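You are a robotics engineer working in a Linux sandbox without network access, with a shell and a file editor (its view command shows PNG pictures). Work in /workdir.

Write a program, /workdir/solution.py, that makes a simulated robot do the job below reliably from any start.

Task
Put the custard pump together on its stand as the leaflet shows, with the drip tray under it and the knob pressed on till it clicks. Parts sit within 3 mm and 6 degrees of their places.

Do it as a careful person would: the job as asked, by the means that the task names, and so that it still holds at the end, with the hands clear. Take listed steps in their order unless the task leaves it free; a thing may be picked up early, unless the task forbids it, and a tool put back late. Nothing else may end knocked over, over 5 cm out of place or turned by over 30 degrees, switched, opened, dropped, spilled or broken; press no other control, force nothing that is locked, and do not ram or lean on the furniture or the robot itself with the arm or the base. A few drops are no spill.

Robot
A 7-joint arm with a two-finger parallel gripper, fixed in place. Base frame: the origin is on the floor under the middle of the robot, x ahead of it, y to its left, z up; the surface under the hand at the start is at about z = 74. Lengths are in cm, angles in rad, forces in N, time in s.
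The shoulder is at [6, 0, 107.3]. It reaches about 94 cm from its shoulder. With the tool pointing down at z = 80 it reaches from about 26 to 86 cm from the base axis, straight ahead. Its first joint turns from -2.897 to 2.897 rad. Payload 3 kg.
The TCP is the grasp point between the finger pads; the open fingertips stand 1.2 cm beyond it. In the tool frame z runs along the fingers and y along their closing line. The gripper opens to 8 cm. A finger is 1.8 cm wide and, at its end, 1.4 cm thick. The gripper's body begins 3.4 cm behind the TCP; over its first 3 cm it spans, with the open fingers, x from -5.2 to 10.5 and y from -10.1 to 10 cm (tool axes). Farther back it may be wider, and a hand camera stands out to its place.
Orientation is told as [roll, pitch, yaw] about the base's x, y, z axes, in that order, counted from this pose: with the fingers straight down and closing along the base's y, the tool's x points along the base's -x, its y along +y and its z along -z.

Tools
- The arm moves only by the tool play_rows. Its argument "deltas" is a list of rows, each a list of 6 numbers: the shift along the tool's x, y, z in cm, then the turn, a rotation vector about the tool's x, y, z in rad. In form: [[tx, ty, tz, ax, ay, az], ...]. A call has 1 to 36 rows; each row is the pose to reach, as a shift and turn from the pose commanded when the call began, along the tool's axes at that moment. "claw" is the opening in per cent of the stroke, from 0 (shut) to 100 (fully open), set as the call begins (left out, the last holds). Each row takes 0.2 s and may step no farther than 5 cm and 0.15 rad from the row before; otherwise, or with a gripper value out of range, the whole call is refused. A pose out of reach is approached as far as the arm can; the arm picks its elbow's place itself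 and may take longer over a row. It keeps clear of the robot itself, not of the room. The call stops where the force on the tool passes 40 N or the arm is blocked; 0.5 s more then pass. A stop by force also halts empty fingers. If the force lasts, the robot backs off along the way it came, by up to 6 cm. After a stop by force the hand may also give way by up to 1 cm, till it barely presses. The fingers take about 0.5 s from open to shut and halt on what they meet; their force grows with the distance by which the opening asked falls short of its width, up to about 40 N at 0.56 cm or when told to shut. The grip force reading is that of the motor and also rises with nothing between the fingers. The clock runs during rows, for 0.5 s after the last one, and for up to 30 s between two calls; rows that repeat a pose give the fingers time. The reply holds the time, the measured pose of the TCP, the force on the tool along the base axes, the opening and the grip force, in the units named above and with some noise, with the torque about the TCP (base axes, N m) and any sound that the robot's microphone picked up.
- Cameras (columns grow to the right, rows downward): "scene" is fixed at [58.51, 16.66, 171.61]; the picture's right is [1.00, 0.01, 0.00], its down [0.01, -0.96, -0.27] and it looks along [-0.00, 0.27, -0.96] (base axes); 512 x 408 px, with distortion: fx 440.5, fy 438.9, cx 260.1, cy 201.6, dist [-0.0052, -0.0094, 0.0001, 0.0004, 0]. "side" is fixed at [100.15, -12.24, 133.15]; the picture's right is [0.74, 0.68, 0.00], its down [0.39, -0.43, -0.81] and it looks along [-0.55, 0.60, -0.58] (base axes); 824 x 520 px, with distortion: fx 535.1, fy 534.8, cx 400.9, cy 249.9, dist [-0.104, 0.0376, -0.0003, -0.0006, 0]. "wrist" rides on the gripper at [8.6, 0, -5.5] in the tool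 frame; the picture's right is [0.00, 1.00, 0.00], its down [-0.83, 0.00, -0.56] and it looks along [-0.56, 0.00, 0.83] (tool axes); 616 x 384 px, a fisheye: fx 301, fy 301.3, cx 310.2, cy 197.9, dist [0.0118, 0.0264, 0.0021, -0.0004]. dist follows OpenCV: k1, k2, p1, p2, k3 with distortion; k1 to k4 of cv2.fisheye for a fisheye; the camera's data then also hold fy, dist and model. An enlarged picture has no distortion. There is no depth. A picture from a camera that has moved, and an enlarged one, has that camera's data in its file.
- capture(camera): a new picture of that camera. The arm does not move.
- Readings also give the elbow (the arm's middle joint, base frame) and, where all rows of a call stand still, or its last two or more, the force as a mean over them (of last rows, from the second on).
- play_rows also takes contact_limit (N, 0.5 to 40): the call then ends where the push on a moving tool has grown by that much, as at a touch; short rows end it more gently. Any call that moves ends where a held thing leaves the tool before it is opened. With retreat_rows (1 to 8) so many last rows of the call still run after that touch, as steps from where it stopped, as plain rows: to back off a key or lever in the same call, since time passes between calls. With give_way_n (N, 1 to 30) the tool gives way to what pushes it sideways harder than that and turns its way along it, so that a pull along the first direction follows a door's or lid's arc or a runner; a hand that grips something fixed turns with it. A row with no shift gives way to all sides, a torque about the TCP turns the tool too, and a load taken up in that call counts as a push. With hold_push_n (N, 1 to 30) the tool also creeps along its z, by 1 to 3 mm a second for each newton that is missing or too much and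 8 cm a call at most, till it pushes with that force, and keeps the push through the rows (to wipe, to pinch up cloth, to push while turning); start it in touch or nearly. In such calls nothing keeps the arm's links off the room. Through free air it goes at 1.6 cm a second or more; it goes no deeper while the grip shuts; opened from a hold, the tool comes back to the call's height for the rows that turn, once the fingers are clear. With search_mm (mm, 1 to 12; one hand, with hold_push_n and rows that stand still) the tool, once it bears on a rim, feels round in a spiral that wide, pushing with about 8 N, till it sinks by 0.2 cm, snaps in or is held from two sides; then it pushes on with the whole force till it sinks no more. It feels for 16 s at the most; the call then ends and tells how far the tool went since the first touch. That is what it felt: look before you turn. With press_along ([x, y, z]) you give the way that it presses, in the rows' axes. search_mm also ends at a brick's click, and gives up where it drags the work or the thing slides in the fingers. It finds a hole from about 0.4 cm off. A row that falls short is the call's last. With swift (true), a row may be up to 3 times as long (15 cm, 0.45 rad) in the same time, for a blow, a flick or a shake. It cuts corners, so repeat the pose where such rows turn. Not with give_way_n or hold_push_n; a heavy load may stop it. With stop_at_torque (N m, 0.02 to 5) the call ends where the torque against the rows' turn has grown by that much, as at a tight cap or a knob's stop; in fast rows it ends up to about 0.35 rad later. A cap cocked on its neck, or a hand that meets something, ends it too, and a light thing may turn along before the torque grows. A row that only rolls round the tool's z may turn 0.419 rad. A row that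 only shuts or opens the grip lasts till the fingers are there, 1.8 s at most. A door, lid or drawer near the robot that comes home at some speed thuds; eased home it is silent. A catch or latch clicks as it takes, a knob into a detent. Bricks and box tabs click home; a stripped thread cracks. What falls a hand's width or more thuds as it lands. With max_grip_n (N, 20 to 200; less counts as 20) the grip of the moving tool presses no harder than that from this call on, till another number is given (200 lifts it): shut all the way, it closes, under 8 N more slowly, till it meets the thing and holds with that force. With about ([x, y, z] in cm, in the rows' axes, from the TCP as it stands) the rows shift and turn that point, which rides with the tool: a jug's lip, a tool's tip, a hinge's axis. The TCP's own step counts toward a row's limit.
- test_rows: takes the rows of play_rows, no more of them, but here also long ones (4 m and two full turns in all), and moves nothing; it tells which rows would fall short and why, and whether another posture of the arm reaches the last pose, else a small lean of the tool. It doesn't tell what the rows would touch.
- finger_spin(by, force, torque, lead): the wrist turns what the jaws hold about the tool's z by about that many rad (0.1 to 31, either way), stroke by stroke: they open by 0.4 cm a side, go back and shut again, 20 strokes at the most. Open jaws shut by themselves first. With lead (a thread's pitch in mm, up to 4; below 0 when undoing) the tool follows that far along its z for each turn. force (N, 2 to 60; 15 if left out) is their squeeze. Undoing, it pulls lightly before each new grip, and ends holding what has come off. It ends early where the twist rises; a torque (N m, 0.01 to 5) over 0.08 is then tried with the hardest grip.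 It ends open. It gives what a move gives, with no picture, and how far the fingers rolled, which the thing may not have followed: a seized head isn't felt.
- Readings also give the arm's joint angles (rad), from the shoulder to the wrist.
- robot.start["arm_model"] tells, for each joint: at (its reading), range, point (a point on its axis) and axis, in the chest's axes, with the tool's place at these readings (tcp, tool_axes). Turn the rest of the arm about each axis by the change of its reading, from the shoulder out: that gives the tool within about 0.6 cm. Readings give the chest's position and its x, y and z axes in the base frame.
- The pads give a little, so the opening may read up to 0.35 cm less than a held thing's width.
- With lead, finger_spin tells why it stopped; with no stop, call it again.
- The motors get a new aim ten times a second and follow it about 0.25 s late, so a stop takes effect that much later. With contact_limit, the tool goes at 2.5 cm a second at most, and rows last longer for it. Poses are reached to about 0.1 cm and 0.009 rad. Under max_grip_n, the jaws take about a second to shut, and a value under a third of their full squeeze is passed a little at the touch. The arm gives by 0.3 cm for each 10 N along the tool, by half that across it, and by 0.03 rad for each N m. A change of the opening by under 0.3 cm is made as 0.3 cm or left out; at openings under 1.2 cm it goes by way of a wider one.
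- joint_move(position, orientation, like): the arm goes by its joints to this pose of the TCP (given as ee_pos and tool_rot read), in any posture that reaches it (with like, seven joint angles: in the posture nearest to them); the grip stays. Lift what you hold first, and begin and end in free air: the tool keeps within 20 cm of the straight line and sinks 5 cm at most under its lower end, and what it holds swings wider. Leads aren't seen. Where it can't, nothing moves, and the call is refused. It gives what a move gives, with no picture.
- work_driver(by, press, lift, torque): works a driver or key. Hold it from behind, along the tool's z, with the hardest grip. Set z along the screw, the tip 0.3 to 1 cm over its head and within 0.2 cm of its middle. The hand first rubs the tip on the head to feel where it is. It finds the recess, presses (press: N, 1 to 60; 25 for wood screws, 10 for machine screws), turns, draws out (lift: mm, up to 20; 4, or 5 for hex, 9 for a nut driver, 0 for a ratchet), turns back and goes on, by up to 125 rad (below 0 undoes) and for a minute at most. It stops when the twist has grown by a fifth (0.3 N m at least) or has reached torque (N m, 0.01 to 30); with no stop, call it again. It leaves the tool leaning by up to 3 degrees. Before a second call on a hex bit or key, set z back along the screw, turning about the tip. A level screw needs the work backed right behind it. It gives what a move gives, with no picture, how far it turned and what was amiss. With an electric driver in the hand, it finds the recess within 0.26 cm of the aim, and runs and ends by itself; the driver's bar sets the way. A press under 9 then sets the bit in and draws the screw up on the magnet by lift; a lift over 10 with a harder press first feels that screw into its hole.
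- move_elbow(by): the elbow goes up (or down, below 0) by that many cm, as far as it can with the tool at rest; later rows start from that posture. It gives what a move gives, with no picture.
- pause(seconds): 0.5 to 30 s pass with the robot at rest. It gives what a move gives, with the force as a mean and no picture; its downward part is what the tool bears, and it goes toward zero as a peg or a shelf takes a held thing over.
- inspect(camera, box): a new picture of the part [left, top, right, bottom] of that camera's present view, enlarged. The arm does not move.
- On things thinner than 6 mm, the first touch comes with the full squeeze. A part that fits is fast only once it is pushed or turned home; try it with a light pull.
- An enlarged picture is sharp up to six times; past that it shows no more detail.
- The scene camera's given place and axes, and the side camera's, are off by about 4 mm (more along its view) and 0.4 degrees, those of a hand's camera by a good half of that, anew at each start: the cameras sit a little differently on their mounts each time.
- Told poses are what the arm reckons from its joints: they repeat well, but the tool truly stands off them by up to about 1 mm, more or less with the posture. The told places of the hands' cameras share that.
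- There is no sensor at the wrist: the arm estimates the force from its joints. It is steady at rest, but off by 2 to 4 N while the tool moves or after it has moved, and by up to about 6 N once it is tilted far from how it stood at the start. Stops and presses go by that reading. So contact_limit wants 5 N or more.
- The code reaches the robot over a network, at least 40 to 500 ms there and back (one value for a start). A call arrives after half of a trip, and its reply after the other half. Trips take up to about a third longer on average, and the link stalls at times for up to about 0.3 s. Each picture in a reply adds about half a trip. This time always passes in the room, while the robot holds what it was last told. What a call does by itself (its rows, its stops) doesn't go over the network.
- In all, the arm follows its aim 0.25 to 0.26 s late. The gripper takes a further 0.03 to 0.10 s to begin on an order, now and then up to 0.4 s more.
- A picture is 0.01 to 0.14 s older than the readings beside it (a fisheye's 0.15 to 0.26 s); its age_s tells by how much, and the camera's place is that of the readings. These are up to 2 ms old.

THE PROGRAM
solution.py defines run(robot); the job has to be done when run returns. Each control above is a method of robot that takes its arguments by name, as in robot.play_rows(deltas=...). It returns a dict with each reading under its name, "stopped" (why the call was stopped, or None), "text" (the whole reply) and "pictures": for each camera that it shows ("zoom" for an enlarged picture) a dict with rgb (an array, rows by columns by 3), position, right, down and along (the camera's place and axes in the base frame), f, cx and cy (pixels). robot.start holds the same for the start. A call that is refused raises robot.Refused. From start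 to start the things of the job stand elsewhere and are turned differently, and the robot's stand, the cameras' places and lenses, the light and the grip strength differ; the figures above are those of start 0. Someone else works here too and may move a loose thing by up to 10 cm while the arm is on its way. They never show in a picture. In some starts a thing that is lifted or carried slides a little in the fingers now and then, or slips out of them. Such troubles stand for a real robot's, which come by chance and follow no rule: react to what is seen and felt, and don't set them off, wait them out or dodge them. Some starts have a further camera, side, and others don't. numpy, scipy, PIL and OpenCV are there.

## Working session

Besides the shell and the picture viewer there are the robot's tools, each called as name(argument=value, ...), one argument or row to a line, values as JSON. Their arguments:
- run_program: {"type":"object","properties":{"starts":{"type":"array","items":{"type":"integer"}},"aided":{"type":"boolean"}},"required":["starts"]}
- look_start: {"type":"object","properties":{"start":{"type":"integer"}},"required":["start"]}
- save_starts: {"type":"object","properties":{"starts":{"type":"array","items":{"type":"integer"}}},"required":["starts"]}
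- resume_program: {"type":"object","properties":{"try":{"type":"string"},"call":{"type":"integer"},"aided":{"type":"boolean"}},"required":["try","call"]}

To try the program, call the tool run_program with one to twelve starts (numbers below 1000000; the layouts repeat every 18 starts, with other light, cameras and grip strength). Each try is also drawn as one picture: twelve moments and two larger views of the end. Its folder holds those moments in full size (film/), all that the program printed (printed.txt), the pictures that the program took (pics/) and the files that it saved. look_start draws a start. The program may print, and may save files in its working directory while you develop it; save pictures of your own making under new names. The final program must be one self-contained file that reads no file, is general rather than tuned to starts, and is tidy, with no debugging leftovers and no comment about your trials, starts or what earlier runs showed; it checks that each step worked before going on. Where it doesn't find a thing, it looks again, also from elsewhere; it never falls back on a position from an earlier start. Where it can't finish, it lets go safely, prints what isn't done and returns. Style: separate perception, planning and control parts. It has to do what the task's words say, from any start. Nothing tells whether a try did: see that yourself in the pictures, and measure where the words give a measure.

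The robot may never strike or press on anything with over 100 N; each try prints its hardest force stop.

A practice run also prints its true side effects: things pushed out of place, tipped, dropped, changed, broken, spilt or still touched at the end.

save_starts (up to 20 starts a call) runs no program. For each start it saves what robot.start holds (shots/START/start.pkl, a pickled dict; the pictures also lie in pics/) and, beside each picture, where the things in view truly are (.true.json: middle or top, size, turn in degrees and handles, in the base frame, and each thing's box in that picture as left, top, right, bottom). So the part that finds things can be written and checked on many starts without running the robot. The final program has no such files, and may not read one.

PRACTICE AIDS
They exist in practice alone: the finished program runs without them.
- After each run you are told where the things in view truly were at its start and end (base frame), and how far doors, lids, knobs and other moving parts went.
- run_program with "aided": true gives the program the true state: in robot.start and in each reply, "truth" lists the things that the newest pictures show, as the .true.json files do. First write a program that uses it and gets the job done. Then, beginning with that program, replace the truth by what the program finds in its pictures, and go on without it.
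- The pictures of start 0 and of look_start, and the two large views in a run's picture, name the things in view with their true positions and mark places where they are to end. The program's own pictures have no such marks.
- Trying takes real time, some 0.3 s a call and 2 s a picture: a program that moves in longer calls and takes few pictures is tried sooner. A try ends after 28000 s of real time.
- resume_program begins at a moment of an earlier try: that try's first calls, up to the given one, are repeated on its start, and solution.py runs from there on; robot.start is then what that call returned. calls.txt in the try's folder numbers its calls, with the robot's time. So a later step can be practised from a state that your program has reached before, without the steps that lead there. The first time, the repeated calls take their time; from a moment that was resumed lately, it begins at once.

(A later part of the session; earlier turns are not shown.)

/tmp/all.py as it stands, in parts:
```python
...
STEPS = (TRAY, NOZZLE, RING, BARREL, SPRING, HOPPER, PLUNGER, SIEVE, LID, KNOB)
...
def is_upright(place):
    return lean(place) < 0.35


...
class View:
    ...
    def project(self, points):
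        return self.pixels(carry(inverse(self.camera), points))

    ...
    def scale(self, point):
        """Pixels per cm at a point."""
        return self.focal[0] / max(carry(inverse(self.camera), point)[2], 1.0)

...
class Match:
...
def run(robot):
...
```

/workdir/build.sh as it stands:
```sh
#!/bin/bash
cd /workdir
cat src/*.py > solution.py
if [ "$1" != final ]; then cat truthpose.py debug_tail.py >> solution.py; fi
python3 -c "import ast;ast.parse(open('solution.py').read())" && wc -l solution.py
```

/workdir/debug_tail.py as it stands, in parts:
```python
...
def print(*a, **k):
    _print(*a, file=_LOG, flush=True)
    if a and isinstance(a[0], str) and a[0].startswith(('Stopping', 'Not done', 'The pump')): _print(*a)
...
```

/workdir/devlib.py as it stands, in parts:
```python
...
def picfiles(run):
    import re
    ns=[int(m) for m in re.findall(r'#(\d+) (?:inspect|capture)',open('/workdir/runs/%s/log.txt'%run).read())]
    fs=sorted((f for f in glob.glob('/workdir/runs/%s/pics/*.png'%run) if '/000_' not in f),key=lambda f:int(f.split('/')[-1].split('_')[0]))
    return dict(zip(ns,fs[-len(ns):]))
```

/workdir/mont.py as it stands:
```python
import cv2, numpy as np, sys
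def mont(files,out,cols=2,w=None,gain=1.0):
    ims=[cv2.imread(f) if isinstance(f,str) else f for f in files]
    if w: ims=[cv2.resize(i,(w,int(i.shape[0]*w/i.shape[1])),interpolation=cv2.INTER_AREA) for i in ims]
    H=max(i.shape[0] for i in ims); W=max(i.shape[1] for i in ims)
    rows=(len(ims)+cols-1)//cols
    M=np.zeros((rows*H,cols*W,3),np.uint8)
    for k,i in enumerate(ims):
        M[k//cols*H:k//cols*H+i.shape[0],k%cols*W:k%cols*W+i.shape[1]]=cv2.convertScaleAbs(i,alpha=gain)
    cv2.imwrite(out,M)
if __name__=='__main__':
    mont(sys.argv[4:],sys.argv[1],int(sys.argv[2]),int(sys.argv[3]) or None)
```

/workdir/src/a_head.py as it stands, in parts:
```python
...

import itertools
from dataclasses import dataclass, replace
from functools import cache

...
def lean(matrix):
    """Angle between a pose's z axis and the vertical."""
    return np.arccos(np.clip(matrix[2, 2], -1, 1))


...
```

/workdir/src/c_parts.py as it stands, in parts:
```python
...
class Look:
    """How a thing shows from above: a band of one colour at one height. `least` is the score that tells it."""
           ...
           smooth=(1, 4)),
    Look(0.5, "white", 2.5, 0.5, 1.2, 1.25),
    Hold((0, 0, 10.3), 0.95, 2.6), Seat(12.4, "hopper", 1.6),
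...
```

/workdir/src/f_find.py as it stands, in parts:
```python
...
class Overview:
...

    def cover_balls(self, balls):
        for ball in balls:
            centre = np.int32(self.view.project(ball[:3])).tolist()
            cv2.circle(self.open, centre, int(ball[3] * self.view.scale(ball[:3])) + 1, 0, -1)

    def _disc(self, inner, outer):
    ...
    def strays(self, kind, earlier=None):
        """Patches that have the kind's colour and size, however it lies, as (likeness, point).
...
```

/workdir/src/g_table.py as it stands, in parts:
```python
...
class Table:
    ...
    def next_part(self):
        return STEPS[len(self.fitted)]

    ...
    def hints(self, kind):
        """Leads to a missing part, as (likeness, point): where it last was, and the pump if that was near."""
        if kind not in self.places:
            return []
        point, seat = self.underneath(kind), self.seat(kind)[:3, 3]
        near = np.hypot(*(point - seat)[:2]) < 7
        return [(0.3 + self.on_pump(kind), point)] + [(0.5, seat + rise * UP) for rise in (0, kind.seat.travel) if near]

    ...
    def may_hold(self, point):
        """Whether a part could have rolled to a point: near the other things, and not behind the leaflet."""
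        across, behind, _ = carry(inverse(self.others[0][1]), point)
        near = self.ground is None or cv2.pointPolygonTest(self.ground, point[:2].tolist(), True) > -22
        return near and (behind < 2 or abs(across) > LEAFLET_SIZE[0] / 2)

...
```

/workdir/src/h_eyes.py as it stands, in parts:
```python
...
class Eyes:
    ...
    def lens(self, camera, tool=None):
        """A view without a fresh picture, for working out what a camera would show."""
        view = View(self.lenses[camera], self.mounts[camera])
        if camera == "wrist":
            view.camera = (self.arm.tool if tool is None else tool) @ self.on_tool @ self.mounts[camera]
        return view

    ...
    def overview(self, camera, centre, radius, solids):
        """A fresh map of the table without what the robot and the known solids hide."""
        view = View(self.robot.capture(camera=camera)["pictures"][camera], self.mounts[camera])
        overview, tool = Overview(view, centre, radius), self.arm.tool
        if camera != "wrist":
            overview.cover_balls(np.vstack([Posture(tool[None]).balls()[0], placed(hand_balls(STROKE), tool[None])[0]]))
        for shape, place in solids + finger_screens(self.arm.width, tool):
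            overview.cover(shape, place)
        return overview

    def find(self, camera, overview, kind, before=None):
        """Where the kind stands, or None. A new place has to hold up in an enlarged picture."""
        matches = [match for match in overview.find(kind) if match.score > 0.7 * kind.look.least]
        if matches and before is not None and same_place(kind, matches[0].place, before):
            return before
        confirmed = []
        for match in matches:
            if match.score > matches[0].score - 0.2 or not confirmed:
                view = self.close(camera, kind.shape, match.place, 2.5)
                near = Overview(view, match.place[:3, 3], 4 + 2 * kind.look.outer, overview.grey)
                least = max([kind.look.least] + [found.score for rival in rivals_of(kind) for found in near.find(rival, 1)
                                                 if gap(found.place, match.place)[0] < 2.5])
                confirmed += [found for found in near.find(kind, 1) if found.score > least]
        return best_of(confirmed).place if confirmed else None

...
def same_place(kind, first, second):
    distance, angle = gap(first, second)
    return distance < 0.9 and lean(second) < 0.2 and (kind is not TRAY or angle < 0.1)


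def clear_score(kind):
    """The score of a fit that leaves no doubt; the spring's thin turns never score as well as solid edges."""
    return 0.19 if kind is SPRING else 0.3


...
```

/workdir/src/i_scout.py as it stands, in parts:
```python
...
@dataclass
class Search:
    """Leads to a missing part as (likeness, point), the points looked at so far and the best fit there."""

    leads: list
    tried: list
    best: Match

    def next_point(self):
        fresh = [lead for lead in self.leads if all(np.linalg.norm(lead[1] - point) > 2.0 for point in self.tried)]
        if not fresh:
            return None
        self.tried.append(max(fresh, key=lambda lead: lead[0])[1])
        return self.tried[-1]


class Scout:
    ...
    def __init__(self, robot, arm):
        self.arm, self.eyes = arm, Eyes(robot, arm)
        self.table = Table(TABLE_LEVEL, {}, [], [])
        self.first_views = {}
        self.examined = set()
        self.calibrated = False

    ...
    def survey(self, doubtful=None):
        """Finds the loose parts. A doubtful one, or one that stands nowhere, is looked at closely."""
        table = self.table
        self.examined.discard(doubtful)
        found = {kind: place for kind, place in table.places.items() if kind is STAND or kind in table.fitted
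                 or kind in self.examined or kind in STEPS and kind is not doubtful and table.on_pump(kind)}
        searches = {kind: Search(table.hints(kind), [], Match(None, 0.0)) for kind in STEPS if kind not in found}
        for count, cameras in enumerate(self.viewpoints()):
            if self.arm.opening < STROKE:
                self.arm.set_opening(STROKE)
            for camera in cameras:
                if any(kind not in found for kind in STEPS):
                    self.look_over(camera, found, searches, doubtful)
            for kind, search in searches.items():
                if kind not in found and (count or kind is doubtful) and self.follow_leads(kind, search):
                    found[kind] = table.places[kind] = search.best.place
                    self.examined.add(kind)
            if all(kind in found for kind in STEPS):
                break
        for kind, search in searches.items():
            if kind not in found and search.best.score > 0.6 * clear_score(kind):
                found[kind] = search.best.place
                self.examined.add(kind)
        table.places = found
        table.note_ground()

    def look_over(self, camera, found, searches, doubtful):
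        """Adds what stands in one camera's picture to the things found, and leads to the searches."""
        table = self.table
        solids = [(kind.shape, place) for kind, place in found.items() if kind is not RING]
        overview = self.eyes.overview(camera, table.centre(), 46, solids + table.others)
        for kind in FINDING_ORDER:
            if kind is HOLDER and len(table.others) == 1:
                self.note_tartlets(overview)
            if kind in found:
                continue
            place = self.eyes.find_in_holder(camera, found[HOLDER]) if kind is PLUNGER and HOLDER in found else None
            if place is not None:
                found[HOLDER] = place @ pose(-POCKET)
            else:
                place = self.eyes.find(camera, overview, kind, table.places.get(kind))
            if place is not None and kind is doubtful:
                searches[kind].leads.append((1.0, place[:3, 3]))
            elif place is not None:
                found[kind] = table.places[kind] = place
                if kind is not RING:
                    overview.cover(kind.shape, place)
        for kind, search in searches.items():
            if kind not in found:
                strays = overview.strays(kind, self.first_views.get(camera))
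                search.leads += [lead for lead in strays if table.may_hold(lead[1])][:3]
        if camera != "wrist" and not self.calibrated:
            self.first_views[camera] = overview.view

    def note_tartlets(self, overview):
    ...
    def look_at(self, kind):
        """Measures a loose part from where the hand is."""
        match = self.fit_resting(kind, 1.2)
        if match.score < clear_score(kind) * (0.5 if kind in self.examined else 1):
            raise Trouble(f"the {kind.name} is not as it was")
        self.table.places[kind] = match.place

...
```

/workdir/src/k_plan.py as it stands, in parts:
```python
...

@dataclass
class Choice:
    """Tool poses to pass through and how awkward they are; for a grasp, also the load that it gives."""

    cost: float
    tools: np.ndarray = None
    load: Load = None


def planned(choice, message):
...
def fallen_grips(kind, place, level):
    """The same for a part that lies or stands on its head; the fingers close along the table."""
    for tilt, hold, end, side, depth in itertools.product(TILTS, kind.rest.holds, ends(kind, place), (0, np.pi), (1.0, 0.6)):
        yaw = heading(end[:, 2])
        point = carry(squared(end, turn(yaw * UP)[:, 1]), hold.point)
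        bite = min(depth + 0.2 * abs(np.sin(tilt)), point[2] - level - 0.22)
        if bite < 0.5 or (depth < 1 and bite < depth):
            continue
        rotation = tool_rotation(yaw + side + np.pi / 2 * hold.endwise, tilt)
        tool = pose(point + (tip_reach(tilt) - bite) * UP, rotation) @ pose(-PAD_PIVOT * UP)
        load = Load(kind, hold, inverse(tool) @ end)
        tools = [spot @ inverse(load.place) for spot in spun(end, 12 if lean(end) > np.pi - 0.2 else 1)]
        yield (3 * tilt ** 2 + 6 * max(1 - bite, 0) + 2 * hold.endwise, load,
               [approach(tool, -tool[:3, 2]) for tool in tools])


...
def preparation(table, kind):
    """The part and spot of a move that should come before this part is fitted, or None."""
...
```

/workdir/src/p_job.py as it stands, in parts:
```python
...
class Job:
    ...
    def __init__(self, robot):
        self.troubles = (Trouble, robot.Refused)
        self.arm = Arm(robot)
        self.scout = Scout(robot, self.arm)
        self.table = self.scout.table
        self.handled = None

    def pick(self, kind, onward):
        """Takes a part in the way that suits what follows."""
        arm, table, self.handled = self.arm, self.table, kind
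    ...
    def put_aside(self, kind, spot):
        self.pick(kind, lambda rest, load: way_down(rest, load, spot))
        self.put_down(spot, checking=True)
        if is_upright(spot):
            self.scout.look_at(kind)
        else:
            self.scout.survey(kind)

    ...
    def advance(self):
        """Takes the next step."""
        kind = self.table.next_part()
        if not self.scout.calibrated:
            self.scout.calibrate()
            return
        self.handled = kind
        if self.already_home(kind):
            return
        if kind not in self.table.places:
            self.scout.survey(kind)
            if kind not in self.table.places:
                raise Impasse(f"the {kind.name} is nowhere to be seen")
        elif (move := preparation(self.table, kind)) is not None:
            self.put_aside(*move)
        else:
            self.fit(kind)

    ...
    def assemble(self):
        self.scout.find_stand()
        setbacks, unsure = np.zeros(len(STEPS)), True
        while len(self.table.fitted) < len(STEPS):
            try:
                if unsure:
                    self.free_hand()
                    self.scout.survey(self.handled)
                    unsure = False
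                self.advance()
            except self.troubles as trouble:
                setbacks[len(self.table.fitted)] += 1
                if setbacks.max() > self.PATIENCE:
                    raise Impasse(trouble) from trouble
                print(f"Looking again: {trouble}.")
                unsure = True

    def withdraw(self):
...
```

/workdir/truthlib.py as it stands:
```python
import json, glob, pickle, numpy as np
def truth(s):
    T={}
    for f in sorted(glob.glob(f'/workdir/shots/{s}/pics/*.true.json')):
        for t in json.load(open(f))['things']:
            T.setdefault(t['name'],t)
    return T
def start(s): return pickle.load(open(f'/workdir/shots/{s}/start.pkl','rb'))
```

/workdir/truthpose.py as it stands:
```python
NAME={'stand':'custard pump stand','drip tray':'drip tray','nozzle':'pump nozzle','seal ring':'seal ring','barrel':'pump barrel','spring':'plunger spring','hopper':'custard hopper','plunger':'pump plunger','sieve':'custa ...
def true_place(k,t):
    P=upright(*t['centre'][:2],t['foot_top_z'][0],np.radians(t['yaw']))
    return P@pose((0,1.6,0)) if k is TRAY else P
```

View /tmp/m.jpg

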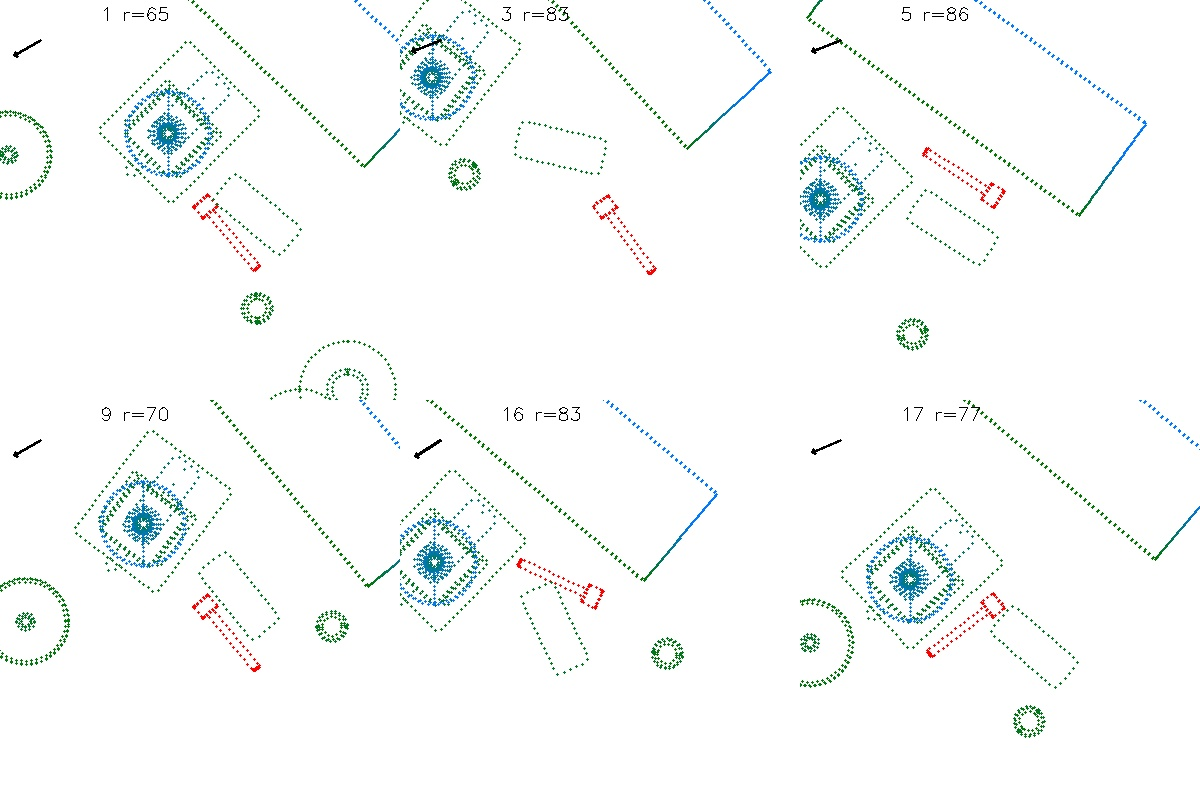

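```bash
cd /workdir && python3 - <<'EOF'
def sub(p,a,b):
    s=open(p).read(); assert s.count(a)==1,(p,a,s.count(a)); open(p,'w').write(s.replace(a,b))
sub('src/k_plan.py','if bite < 0.5 or (depth < 1 and bite < depth):','if bite < 0.27 or (depth < 1 and bite < depth):')
sub('src/f_find.py','''    def cover_balls(self, balls):
        for ball in balls:
            centre = np.int32(self.view.project(ball[:3])).tolist()
            cv2.circle(self.open, centre, int(ball[3] * self.view.scale(ball[:3])) + 1, 0, -1)
''','''    def blank(self, balls):
        """Wipes out what the robot covers."""
        for ball, layer in itertools.product(balls, (self.open, *self.colours.values())):
            centre = np.int32(self.view.project(ball[:3])).tolist()
            cv2.circle(layer, centre, int(ball[3] * self.view.scale(ball[:3])) + 1, 0, -1)
''')
sub('src/h_eyes.py','overview.cover_balls(','overview.blank(')
sub('src/g_table.py','point[:2].tolist(), True) > -22','point[:2].tolist(), True) > -14')
sub('src/i_scout.py','''        self.first_views = {}
''','')
sub('src/i_scout.py','''                strays = overview.strays(kind, self.first_views.get(camera))
                search.leads += [lead for lead in strays if table.may_hold(lead[1])][:3]
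        if camera != "wrist" and not self.calibrated:
            self.first_views[camera] = overview.view
''','''                strays = overview.strays(kind, self.eyes.lens(camera) if camera in self.eyes.fixed else None)
                search.add([lead for lead in strays if table.may_hold(lead[1])])
''')
sub('src/i_scout.py','''@dataclass
class Search:
    """Leads to a missing part as (likeness, point), the points looked at so far and the best fit there."""

    leads: list
    tried: list
    best: Match

''','''class Search:
    """Leads to a missing part as (likeness, point), the points looked at so far and the best fit there."""

    def __init__(self, hints):
        self.hints, self.leads, self.tried, self.best = hints, list(hints), [], Match(None, 0.0)

    def add(self, leads):
        """Takes up the best of some leads; they count for less the farther they are from where the part was."""
        def weighed(likeness, point):
            away = min((np.linalg.norm(point - hint) for _, hint in self.hints), default=0.0)
            return likeness / (1 + (away / 18) ** 2), point

        self.leads += sorted((weighed(*lead) for lead in leads), key=lambda lead: -lead[0])[:3]

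''')
sub('src/i_scout.py','Search(table.hints(kind), [], Match(None, 0.0))','Search(table.hints(kind))')
sub('src/i_scout.py','search.best.score > 0.6 * clear_score(kind)','search.best.score > 0.75 * clear_score(kind)')
sub('src/p_job.py','''        if is_upright(spot):
            self.scout.look_at(kind)''','''        if lean(spot) < 0.01:
            self.scout.look_at(kind)''')
sub('src/p_job.py','''        elif (move := preparation(self.table, kind)) is not None:
            self.put_aside(*move)''','''        elif self.moves[kind] < self.PATIENCE and (move := preparation(self.table, kind)) is not None:
            self.moves[kind] += 1
            self.put_aside(*move)''')
sub('src/p_job.py','''        self.handled = None

''','''        self.handled = None
        self.moves, self.setbacks = Counter(), Counter()

''')
sub('src/p_job.py','''        setbacks, unsure = np.zeros(len(STEPS)), True
''','''        unsure = True
''')
sub('src/p_job.py','''                setbacks[len(self.table.fitted)] += 1
                if setbacks.max() > self.PATIENCE:''','''                self.setbacks[self.table.next_part()] += 1
                if self.setbacks[self.table.next_part()] > self.PATIENCE:''')
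sub('src/a_head.py','import itertools\n','import itertools\nfrom collections import Counter\n')
EOF
cat debug_tail.py; grep -n "#4[6-9][0-9]\|#5[0-5][0-9]" runs/022_start16/log.txt | head -5; cat S L
```

```text
# ---------------- development only ----------------
import pickle, time, traceback, sys, os
np.set_printoptions(precision=2, suppress=True, linewidth=200)
_LOG = open('log.txt', 'w'); _print = print
def print(*a, **k):
    _print(*a, file=_LOG, flush=True)
    if a and isinstance(a[0], str) and a[0].startswith(('Stopping', 'Not done', 'The pump')): _print(*a)
TRUTH = {}
DATA = []
class Spy:
    def __init__(self, robot):
        self._r = robot; self.start = robot.start; self.Refused = robot.Refused; self.n = 0; self._t(robot.start)
    def _t(self, reply):
        for t in reply.get('truth') or []: TRUTH[t['name']] = t
    def __getattr__(self, name):
        def call(**kw):
            try: reply = getattr(self._r, name)(**kw)
            except self.Refused as e:
                print('  REFUSED', name, str(e)[:200]); raise
            self.n += 1; self._t(reply)
            if name in ('capture', 'inspect'):
                print('  #%d %s %s' % (self.n, name, kw['camera']))
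            else:
                k = {a: (np.round(b, 2).tolist()) for a, b in kw.items() if a not in ('deltas', 'like', 'orientation', 'position')}
                extra = [l for l in reply['text'].split('\n') if l.split(':')[0] not in ('clock','ee_pos','tool_rot','wrist_force','wrist_torque','gripper_width','grasp_force','joint angles','elbow','chest position','chest axes','mean force',"joints allow a turn about the tool's z of")]
                print('  #%d %s[%d] %s t%.0f %s F%s w%.2f/%.0f q3=%.2f %s' % (self.n, name[:5], len(kw.get('deltas', [])), k or '', reply['clock'], reply['ee_pos'], reply['wrist_force'], reply['gripper_width'], reply['grasp_force'], reply['joint angles'][2], ' | '.join(extra).replace("the force on the tool changed by as much as was asked; the commanded pose now lies on the row's line, as far along as the tool got", 'CONTACT')))
            return reply
        return call
def off(kind, place):
    t = TRUTH.get(NAME.get(kind.name))
    if t is None or place is None: return '' if place is None else 'at %s tilt %.1f' % (place[:3, 3], np.degrees(lean(place)))
    c = carry(place, [0, -1.6 * (kind is TRAY), {TRAY: 0.9, STAND: 3.8, HOLDER: 1.15}.get(kind) or kind.shape.height / 2])
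    return 'err %s tilt %.1f/%s' % (c - t['centre'], np.degrees(lean(place)), t['tilt']) + (' yaw %.1f' % np.degrees(wrap(heading(place[:, 0]) - np.radians(t['yaw']))) if kind.look.turns > 8 else '')
def overlay(tag, view, shape, place):
    im = view.rgb[:, :, ::-1].copy()
    for u in Tracing(view, shape, place).pixels(place)[::2]:
        cv2.circle(im, tuple(np.int32(np.round(u * 16))), 14, (255, 0, 255), -1, cv2.LINE_AA, 4)
    cv2.putText(im, tag, (5, 22), 0, .7, (0, 255, 0), 2); return im
def shot(tag, view, shape, place):
    cv2.imwrite('fit_%s.jpg' % tag.split(' ')[0], overlay(tag, view, shape, place))
def vrec(view):
    names = {x.shape: x.name for x in (STAND, HOLDER, TARTLET) + STEPS}; names[LEAFLET] = 'leaflet'; names[UNDER_TARTLET] = 'under'
    scr = [(names.get(s) or (s.x, s.y, s.z), p) for s, p in view.screens.members] if view.screens else None
    return dict(n=view.n, mount=inverse(view.told) @ view.camera, screens=scr)
def rec(fn, views, kind, **k):
    DATA.append(dict(fn=fn, views=[vrec(v) for v in views], kind=kind.name, truth=TRUTH.get(NAME.get(kind.name)), **k))
    pickle.dump(DATA, open('fits.pkl', 'wb'))
_vinit = View.__init__
def _vinit2(self, *a, **k):
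    _vinit(self, *a, **k); self.n = SPY.n
View.__init__ = _vinit2
def wrap_fn(name, after):
    f = globals()[name]
    def g(*a, **k):
        global T0
        T0 = time.process_time(); r = f(*a, **k); after(r, *a, **k); return r
    globals()[name] = g
def wrap_m(cls, name):
    f = getattr(cls, name)
    def g(self, *a, **k):
        print('%s %s' % (name.upper(), ' '.join(x.name for x in a if isinstance(x, Kind))), '(after #%d)' % SPY.n)
        return f(self, *a, **k)
    setattr(cls, name, g)
def _ms(m, view, kind, place, span):
    rec('resting', [view], kind, place=place, span=span, out=m.place, score=m.score)
    print('   resting %s %.2f moved %s %s' % (kind.name, m.score, (m.place - place)[:3, 3], off(kind, m.place)))
    shot('%03d_%s %.2f' % (SPY.n, kind.name.split()[-1], m.score), view, kind.shape, m.place)
def _mf(m, views, kind, point, level):
    dt = time.process_time() - T0
    rec('fallen', views, kind, point=point, level=level, out=m.place, score=m.score)
    print('   fallen %s %.2f lead %s %s cpu %.0f' % (kind.name, m.score, point.round(1), off(kind, m.place), dt))
    for v in views: shot('%03d_fallen_%s %.2f' % (v.n, kind.name.split()[-1], m.score), v, kind.shape, m.place)
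def _mh(m, view, load, tool):
    e = load.seen.score if load.seen else 0; ref = load.seen.place if load.seen else load.place
    rec('held', [view], load.kind, place=load.place, ref=ref, e=e, tool=tool, out=m.place, score=m.score)
    d = inverse(tool) @ m.place
    print('   held %s %.2f/%.2f slid %s turn %s %s' % (load.kind.name, m.score, e, (d - ref)[:3, 3], np.degrees(turn_vector(d @ inverse(ref))), off(load.kind, m.place)), 'nom', off(load.kind, tool @ load.place).split('tilt')[0])
    shot('%03d_held_%s %.2f' % (SPY.n, load.kind.name.split()[-1], m.score), view, load.shape(), m.place)
def _mse(m, view, kind, seat):
    rec('seated', [view], kind, place=seat, out=m.place, score=m.score)
    print('   seated %s %.2f off seat %s %s' % (kind.name, m.score, (inverse(seat) @ m.place)[:3, 3], off(kind, m.place)))
    shot('%03d_seat_%s %.2f' % (SPY.n, kind.name.split()[-1], m.score), view, kind.shape, m.place)
def _mr(m, view, place):
    rec('rod', [view], PLUNGER, place=place, out=m.place, score=m.score)
    print('   rod %.2f %s' % (m.score, off(PLUNGER, m.place)))
    shot('%03d_rod %.2f' % (SPY.n, m.score), view, PLUNGER.shape, m.place)
wrap_fn('measure_seated', _mse); wrap_fn('measure_resting', _ms); wrap_fn('measure_held', _mh); wrap_fn('measure_fallen', _mf); wrap_fn('measure_rod', _mr)
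wrap_fn('colour_shares', lambda r, v, c, *a: print('   shares', c, r))
wrap_fn('calibrate', lambda r, *a: print('   mount', r[0][:3, 3], np.degrees(turn_vector(r[0])), 'place', r[1][:3, 3], 'wobble %.3f' % r[2]))
wrap_fn('preparation', lambda r, *a: print('   preparation', r and (r[0].name, r[1][:3, 3].round(1), round(np.degrees(lean(r[1])))), 'cpu %.1f' % (time.process_time() - T0)))
for _n in ('pick', 'put_aside', 'fit', 'free_hand', 'tamp', 'withdraw'): wrap_m(Job, _n)
wrap_m(Scout, 'calibrate'); wrap_m(Scout, 'examine')
_settle = Job.settle
def _settle2(self, kind):
    r = _settle(self, kind); t = TRUTH.get(NAME[kind.name])
    print('   HOME', r, kind.name, *((t['centre'], t['foot_top_z'], t['tilt']) if t else ()))
    return r
Job.settle = _settle2
_ofind = Overview.find
def _ofind2(self, kind, *a, **k):
    r = _ofind(self, kind, *a, **k)
    t = TRUTH.get(NAME.get(kind.name))
    print('   find', 'zoom' if self.view.lens is None else 'wide', kind.name, ' '.join('%.2f%s' % (m.score, ('@%.1f' % np.linalg.norm(carry(m.place, [0, -1.6 * (kind is TRAY), 0])[:2] - t['centre'][:2]) if t else '@%s' % m.place[:2, 3].round())) for m in r))
    return r
Overview.find = _ofind2
_strays = Overview.strays
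def _strays2(self, kind, *a):
    r = _strays(self, kind, *a); t = TRUTH.get(NAME.get(kind.name))
    print('   strays', kind.name, ' '.join('%.2f@%s' % (l, p[:2].round()) for l, p in r[:3]), 'true', t and (t['centre'], t['tilt']))
    return r
Overview.strays = _strays2
_sv = Scout.survey
def _sv2(self, doubtful=None):
    print('SURVEY %s (after #%d)' % (doubtful and doubtful.name, SPY.n)); _sv(self, doubtful)
    for k in (STAND,) + FINDING_ORDER:
        if k not in self.table.fitted: print('   placed', k.name, (self.table.places[k][:3, 3].round(1), off(k, self.table.places[k])) if k in self.table.places else 'MISSING')
Scout.survey = _sv2
_run = run
def run(robot):
    global SPY
    SPY = Spy(robot); t0 = time.time()
    try: _run(SPY)
    except Exception: print(traceback.format_exc()); _print(traceback.format_exc().strip().split('\n')[-1])
    print('real time %.0f cpu %.0f' % (time.time() - t0, time.process_time()))
943:  #460 play_[5]  t950 [67.16, 32.67, 91.34] F[1.3, 1.1, -0.4] w2.63/0 q3=0.06 
944:  #461 joint[0]  t953 [55.71, 37.99, 91.29] F[1.9, -1.1, 2.0] w2.63/0 q3=0.00 
945:  #462 joint[0]  t956 [42.53, 40.69, 91.34] F[1.5, -1.3, 0.0] w2.63/0 q3=-0.01 
946:  #463 inspect wrist
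949:FREE_HAND  (after #463)
#!/bin/bash
# S run [start]: events of every start of a run
for d in /workdir/runs/$1_start${2:-*}; do echo "== $(basename $d) $(tail -1 $d/log.txt)"; 
grep -a "^Looking\|^Stopping\|^While\|heard\|MISSING\|^PUT_ASIDE\|HOME False\|^TAMP\|Error\|REFUSED\|^Not done\|stops so far\|^   fallen" $d/log.txt | sed 's/; the commanded pose is now the measured one//; s/ q3=[-0-9.]*//; s/ F\[[^]]*\]//' | cut -c1-${W:-140}; 
grep -a "^   held" $d/log.txt | awk '{l=$0; if (match(l,/slid \[[^]]*\]/)) {s=substr(l,RSTART+6,RLENGTH-7); n=split(s,a," "); if (a[1]^2+a[3]^2>0.06) print l}}' | cut -c1-${W:-140}; done
#!/bin/bash
# L run start [from-pattern]: short log
f=$(ls -d /workdir/runs/$1_start$2)/log.txt
grep -v "inspect\|capture\|^  #.*joint\[\|find wide\|find zoom\|placed\|^  File\|^    [ ~^a-z]" $f | cut -c1-${W:-150}
```

```bash
cd /workdir && (for k in plunger barrel hopper; do python3 bench_plan.py $k "range(18)"; done > /tmp/a.txt &  for k in spring knob ring; do python3 bench_plan.py $k "range(18)"; done > /tmp/b.txt; wait); grep -h "FAIL\|ok" /tmp/a.txt /tmp/b.txt
```

```text
plunger 1 94@[61. 35.] fit inf FAIL graspable=False 12s
plunger 3 94@[83. 32.] fit inf FAIL graspable=False 3s
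plunger 5 94@[85. 34.] fit inf FAIL graspable=False 6s
plunger 16 94@[75. 46.] fit inf FAIL graspable=False 7s
plunger 17 94@[76. 33.] fit inf FAIL graspable=False 7s
plunger ok 13 of 18
barrel 17 90@[78. 44.] fit inf FAIL graspable=False 8s
barrel ok 17 of 18
hopper 0 90@[43. 59.] fit inf FAIL graspable=False 5s
hopper 2 90@[42. 55.] fit inf FAIL graspable=False 6s
hopper 7 90@[45. 61.] > knob:0 fit inf FAIL graspable=False 6s
hopper 14 90@[45. 67.] fit inf FAIL graspable=False 5s
hopper 16 90@[44. 57.] fit inf FAIL graspable=False 5s
hopper ok 13 of 18
spring 5 90@[58. 28.] fit inf FAIL graspable=False 14s
spring 12 90@[47. 30.] fit inf FAIL graspable=False 13s
spring 15 90@[ 59. -14.] fit inf FAIL graspable=False 12s
spring ok 15 of 18
knob 6 58@[77. 35.] fit inf FAIL graspable=False 2s
knob 7 58@[61. 58.] fit inf FAIL graspable=False 2s
knob 16 180@[88. 39.] fit inf FAIL graspable=False 2s
knob ok 15 of 18
seal ring 7 90@[60. 41.] > knob:0 fit inf FAIL graspable=False 12s
seal ring ok 17 of 18
```

```bash
cd /workdir && sed -n 915,1075p runs/022_start16/log.txt | grep -v "joint\[\|play_\[" | cut -c1-170 | head -90
```

```text
  #451 capture side
   find wide spring 0.64@0.5
   find wide nozzle 0.55@0.4 0.19@22.9 0.19@27.5
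   strays spring 0.87@[67. 32.] 0.10@[75. 83.] true ([67.2, 32.6, 75.3], 0)
EXAMINE spring (after #451)
  #456 inspect wrist
  #458 inspect wrist
   fallen spring 0.21 lead [67.1 32.7 74. ] err [ 0.01  0.   -0.14] tilt 6.1/0 cpu 10
   placed stand (array([55.7, 52.3, 74. ]), 'err [-0.11  0.12  0.01] tilt 0.0/0 yaw 0.4')
   placed sieve (array([23.7, 57.3, 74. ]), 'err [-0.05  0.05  0.06] tilt 0.0/0')
   placed lid (array([30.8, 44.3, 74. ]), 'err [-0.05  0.03  0.01] tilt 0.0/0')
   placed parts holder (array([69.3, 42.6, 74. ]), 'err [-0.51 -0.06  0.05] tilt 0.0/0 yaw 8.5')
   placed plunger (array([42.5, 40.6, 74. ]), 'err [-28.31   0.55  -0.49] tilt 0.0/0')
   placed hopper (array([40.5, 64.6, 74. ]), 'err [-0.02 -0.03  0.01] tilt 0.0/0')
   placed drip tray (array([48.8, 29.3, 74. ]), 'err [0.01 0.17 0.01] tilt 0.0/0 yaw -0.3')
   placed seal ring (array([58.4, 37.2, 74. ]), 'err [-0.02 -0.02  0.01] tilt 0.0/180')
   placed spring (array([67.3, 32.6, 73.8]), 'err [ 0.01  0.   -0.14] tilt 6.1/0')
   placed knob (array([76.4, 43.4, 74. ]), 'err [-7.07  4.08  0.06] tilt 0.0/0')
   placed nozzle (array([42.8, 40.6, 74. ]), 'err [ 0.05  0.04 -0.03] tilt 0.0/0')
   placed barrel (array([62.8, 22.5, 74. ]), 'err [ 0.02  0.07 -0.03] tilt 0.0/179')
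RESULT spring #442-458 0/0.0 > OK
PICK plunger (after #458)
  #463 inspect wrist
   resting plunger 0.02 moved [0.45 0.15 0.  ] err [-27.86   0.69  -0.49] tilt 0.0/0
Looking again (before drop): the plunger is not as it was
FREE_HAND  (after #463)
SURVEY plunger (after #463)
  #467 capture scene
   find wide parts holder 0.81@0.2 0.44@55.6
  #468 inspect scene
   resting plunger 0.10 moved [0.2  0.05 0.  ] err [ 0.04  0.2  -0.  ] tilt 0.0/0
   resting plunger 0.03 moved [ 0.31 -0.01  0.  ] err [-2.56  4.92 -0.  ] tilt 0.0/0
   find wide plunger 0.83@28.7 0.63@28.5 0.62@53.4
   find wide hopper 0.84@0.2 0.60@16.9 0.41@27.1
   find wide drip tray 0.86@0.1 0.59@35.2 0.51@62.6
   find wide nozzle 0.38@36.7 0.28@30.3 0.26@31.8
   find wide barrel 1.09@0.1 0.41@53.4 0.38@38.9
   strays nozzle 0.55@[19. 12.] 0.37@[22. 18.] 0.35@[88. 27.] true ([42.7, 40.6, 76.4], 0)
   strays plunger 0.50@[42. 41.] 0.23@[55. 17.] 0.17@[13.  9.] true ([70.8, 40.1, 80.1], 0)
  #469 capture side
  #470 inspect side
   resting plunger 0.03 moved [ 0.33 -0.25  0.  ] err [ 0.17 -0.11 -0.  ] tilt 0.0/0
   resting plunger 0.00 moved [ 0.37 -0.23  0.  ] err [-2.49  4.71 -0.  ] tilt 0.0/0
   find wide plunger 0.64@28.7 0.43@33.5 0.25@32.4
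  #471 inspect side
   find zoom plunger 0.73@28.9
   find wide nozzle 0.98@0.4 0.20@22.9 0.20@27.5
   strays plunger 0.78@[101.  23.] 0.33@[10. 90.] 0.30@[46. 66.] true ([70.8, 40.1, 80.1], 0)
EXAMINE plunger (after #471)
  #474 inspect wrist
  #476 inspect wrist
   fallen plunger 0.12 lead [42.5 40.6 74. ] err [-33.25   4.78  -0.75] tilt 144.0/0 cpu 26
EXAMINE plunger (after #476)
  #478 inspect wrist
  #480 inspect wrist
   fallen plunger 0.19 lead [54.8 16.1 74. ] err [-16.05 -23.44  -0.49] tilt 0.0/0 cpu 22
  #483 capture scene
  #484 inspect scene
   resting plunger 0.10 moved [ 0.2   0.05 -0.  ] err [ 0.04  0.2  -0.  ] tilt 0.0/0
   resting plunger 0.03 moved [ 0.32 -0.01  0.  ] err [-2.55  4.92 -0.  ] tilt 0.0/0
   find wide plunger 0.63@28.5 0.58@46.5 0.51@53.4
  #485 inspect scene
   find zoom plunger 0.96@28.3
  #486 inspect scene
   find zoom plunger 0.49@50.5
  #487 inspect scene
   find zoom plunger 0.46@50.4
   strays plunger 0.76@[34. 11.] 0.38@[10. 25.] 0.30@[55. 17.] true ([70.8, 40.1, 80.1], 0)
  #488 capture side
  #489 inspect side
   resting plunger -0.01 moved [0.15 0.26 0.  ] err [-0.01  0.41 -0.  ] tilt 0.0/0
   resting plunger -0.00 moved [ 0.18 -0.08 -0.  ] err [-2.69  4.85 -0.  ] tilt 0.0/0
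   find wide plunger 0.39@27.8 0.34@33.8 0.34@28.7
  #490 inspect side
   find zoom plunger 0.42@30.5
   strays plunger 0.68@[98. 32.] 0.68@[101.  23.] 0.31@[46. 66.] true ([70.8, 40.1, 80.1], 0)
EXAMINE plunger (after #490)
  #496 inspect wrist
  #498 inspect wrist
   fallen plunger 0.24 lead [101.5  22.9  74. ] err [ 30.17 -13.44   1.12] tilt 30.7/0 cpu 18
EXAMINE plunger (after #498)
  #505 inspect wrist
  #507 inspect wrist
   fallen plunger 0.07 lead [33.9 10.5 74. ] err [-41.19 -32.27  -0.59] tilt 164.1/0 cpu 17
  #511 capture wrist
  #512 inspect wrist
   resting plunger 0.06 moved [-0.22 -0.2   0.  ] err [-0.38 -0.05 -0.  ] tilt 0.0/0
   resting plunger 0.01 moved [ 0.24  0.17 -0.  ] err [-2.62  5.1  -0.  ] tilt 0.0/0
   find wide plunger 0.85@28.5 0.77@40.3 0.66@48.8
  #513 inspect wrist
```

```bash
cd /workdir && python3 - <<'EOF'
exec(open('devlib.py').read())
pf=picfiles('022_start16')
import subprocess
print(pf[468],pf[485])
subprocess.run(['python3','mont.py','/tmp/m.jpg','3','480',pf[467],pf[468],'runs/022_start16/fit_468_plunger.jpg',pf[470],pf[485],pf[512]])
EOF
grep -n "plunger" runs/022_start16/log.txt | sed -n 1,40p | cut -c1-150
```

```text
/workdir/runs/022_start16/pics/511_zoom.png /workdir/runs/022_start16/pics/529_zoom.png
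21:   resting plunger 0.04 moved [-0.19 -0.26  0.  ] err [-1.9   4.76  0.  ] tilt 0.0/0
22:   resting plunger 0.44 moved [ 0.   -0.02 -0.  ] err [ 0.67  0.05 -0.  ] tilt 0.0/0
52:   placed plunger (array([71.3, 40. , 74.5]), 'err [ 0.67  0.05 -0.  ] tilt 0.0/0')
112:   resting plunger 0.44 moved [-0. -0. -0.] err [-0.15  0.2   0.01] tilt 0.0/0
113:   resting plunger 0.04 moved [-0.2  -0.25  0.  ] err [-2.72  4.91  0.01] tilt 0.0/0
177:   placed plunger (array([70.4, 40.2, 74.5]), 'err [-0.15  0.2   0.01] tilt 0.0/0')
248:   resting plunger 0.44 moved [ 0. -0. -0.] err [-0.15  0.2   0.01] tilt 0.0/0
249:   resting plunger 0.04 moved [-0.2  -0.25  0.  ] err [-2.72  4.92  0.01] tilt 0.0/0
279:   placed plunger (array([70.4, 40.2, 74.5]), 'err [-0.15  0.2   0.01] tilt 0.0/0')
315:   resting plunger 0.44 moved [-0.  0. -0.] err [-0.15  0.2   0.  ] tilt 0.0/0
316:   resting plunger 0.04 moved [-0.2  -0.25  0.  ] err [-2.72  4.91  0.01] tilt 0.0/0
342:   placed plunger (array([70.4, 40.2, 74.5]), 'err [-0.15  0.2   0.  ] tilt 0.0/0')
376:   resting plunger 0.44 moved [ 0. -0. -0.] err [-0.15  0.2   0.  ] tilt 0.0/0
377:   resting plunger 0.04 moved [-0.2  -0.25  0.  ] err [-2.72  4.91  0.  ] tilt 0.0/0
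407:   placed plunger (array([70.4, 40.2, 74.5]), 'err [-0.15  0.2   0.  ] tilt 0.0/0')
445:   resting plunger 0.44 moved [-0.  0. -0.] err [-0.15  0.2   0.  ] tilt 0.0/0
446:   resting plunger 0.04 moved [-0.2  -0.24  0.  ] err [-2.72  4.92  0.  ] tilt 0.0/0
475:   placed plunger (array([70.4, 40.2, 74.5]), 'err [-0.15  0.2   0.  ] tilt 0.0/0')
513:   resting plunger 0.44 moved [ 0. -0. -0.] err [-0.15  0.2   0.  ] tilt 0.0/0
514:   resting plunger 0.04 moved [-0.2  -0.25  0.  ] err [-2.72  4.92  0.  ] tilt 0.0/0
547:   placed plunger (array([70.4, 40.2, 74.5]), 'err [-0.15  0.2   0.  ] tilt 0.0/0')
610:   resting plunger 0.44 moved [ 0.  0. -0.] err [-0.15  0.2   0.  ] tilt 0.0/0
611:   resting plunger 0.04 moved [-0.2  -0.24  0.  ] err [-2.71  4.92  0.  ] tilt 0.0/0
641:   placed plunger (array([70.4, 40.2, 74.5]), 'err [-0.15  0.2   0.  ] tilt 0.0/0')
676:   resting plunger 0.41 moved [ 0.17  0.05 -0.  ] err [-0.08  0.14  0.  ] tilt 0.0/0
677:   resting plunger 0.03 moved [ 0.27 -0.07  0.  ] err [-2.35  4.99  0.  ] tilt 0.0/0
745:   placed plunger (array([70.6, 40.2, 74.5]), 'err [-0.08  0.14  0.  ] tilt 0.0/0')
806:   resting plunger 0.43 moved [ 0.02  0.   -0.  ] err [-0.16  0.14 -0.  ] tilt 0.0/0
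807:   resting plunger 0.03 moved [ 0.29 -0.03  0.  ] err [-2.56  4.92  0.  ] tilt 0.0/0
842:   placed plunger (array([70.6, 40.2, 74.5]), 'err [-0.16  0.14 -0.  ] tilt 0.0/0')
850:   planned ('plunger', array([54.8, 16.6, 74. ]), 0) cpu 1
851:PUT_ASIDE plunger (after #412)
852:PICK plunger (after #412)
857:   resting plunger 0.47 moved [ 0.18 -0.17 -0.02] err [ 0.03 -0.03 -0.02] tilt 0.0/0
862:   held plunger 0.37/0.00 slid [ 0.02 -0.06  0.01] turn [ 0.04 -0.16  0.  ] err [-0.03 -0.01 -0.03] tilt 0.2/0 nom err [-0.02  0.05 -0.02] 
866:   held plunger 0.42/0.37 slid [-0.03  0.02  0.02] turn [-0.   -0.08 -0.  ] err [-16.08 -23.48   3.37] tilt 0.3/0 nom err [-16.08 -23.45   3.4 ] 
872:   resting plunger 0.41 moved [ 0.    0.03 -0.01] err [-16.05 -23.46  -0.5 ] tilt 0.0/0
873:RESULT knob #393-428 0/0.0 > move plunger > 0/0.0 > OK
903:   resting plunger 0.10 moved [ 0.2   0.06 -0.  ] err [ 0.04  0.2  -0.  ] tilt 0.0/0
904:   resting plunger 0.03 moved [ 0.31 -0.01  0.  ] err [-2.56  4.92 -0.  ] tilt 0.0/0
```

View /tmp/m.jpg

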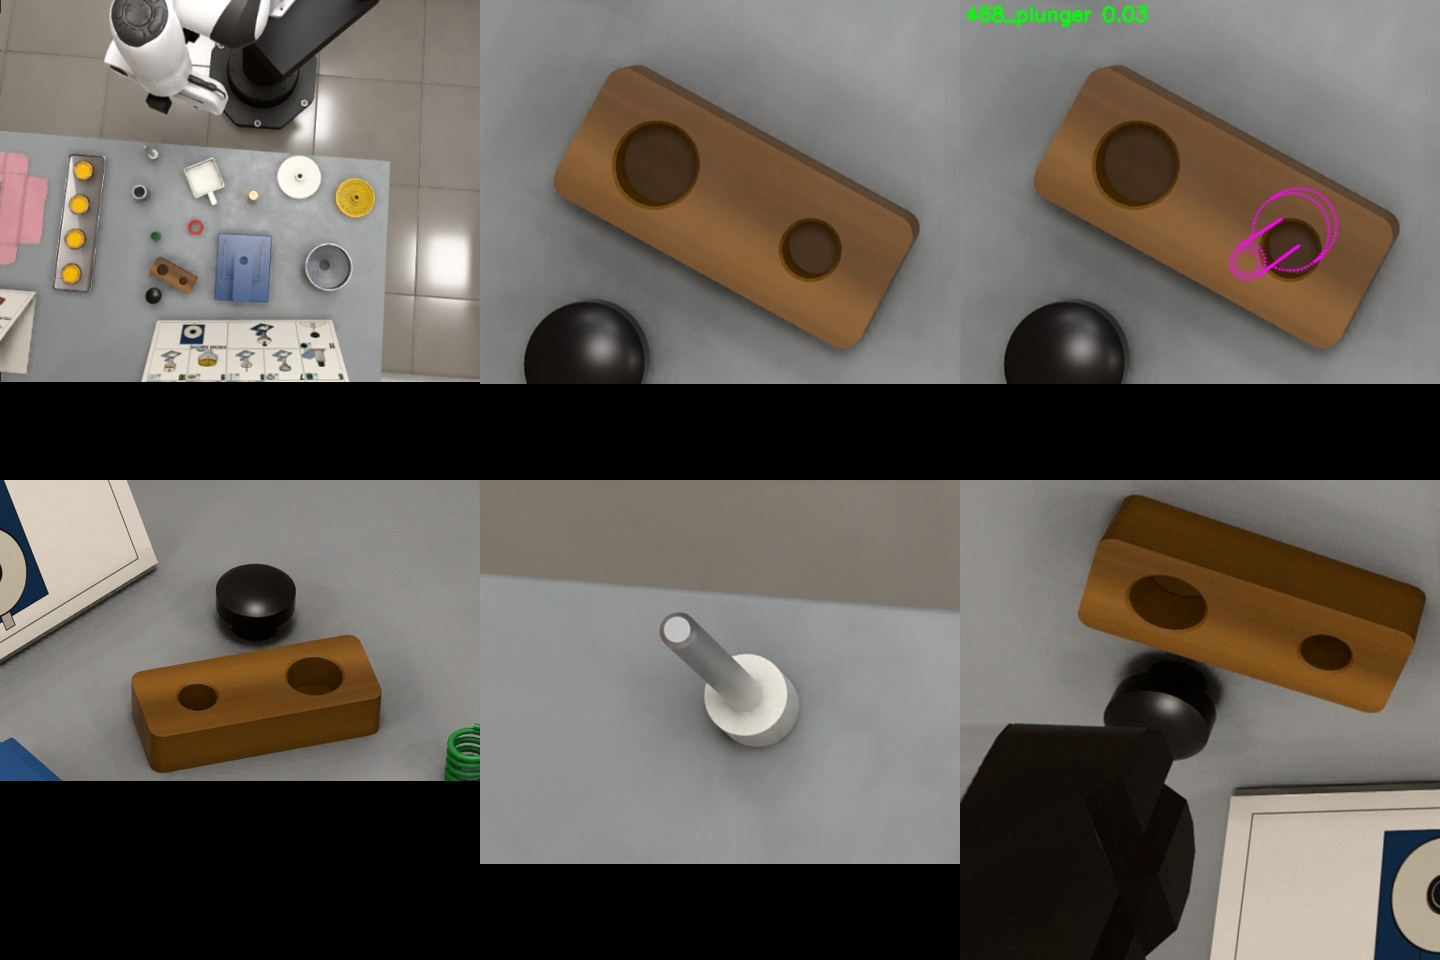

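```bash
cd /workdir && cat > sub.py <<'EOF'
def sub(p,a,b):
    p='/workdir/src/'+p if '/' not in p else p
    s=open(p).read(); assert s.count(a)==1,(p,a,s.count(a)); open(p,'w').write(s.replace(a,b))
EOF
python3 - <<'EOF'
from sub import sub
sub('h_eyes.py','if matches and before is not None and same_place(kind, matches[0].place, before):','if before is not None and any(same_place(kind, match.place, before) for match in matches):')
sub('c_parts.py','Look(0.5, "white", 2.5, 0.5, 1.2, 1.25)','Look(0.75, "white", 2.5, 0.5, 1.2, 1.25)')
EOF
./build.sh
```

```text
2488 solution.py
```

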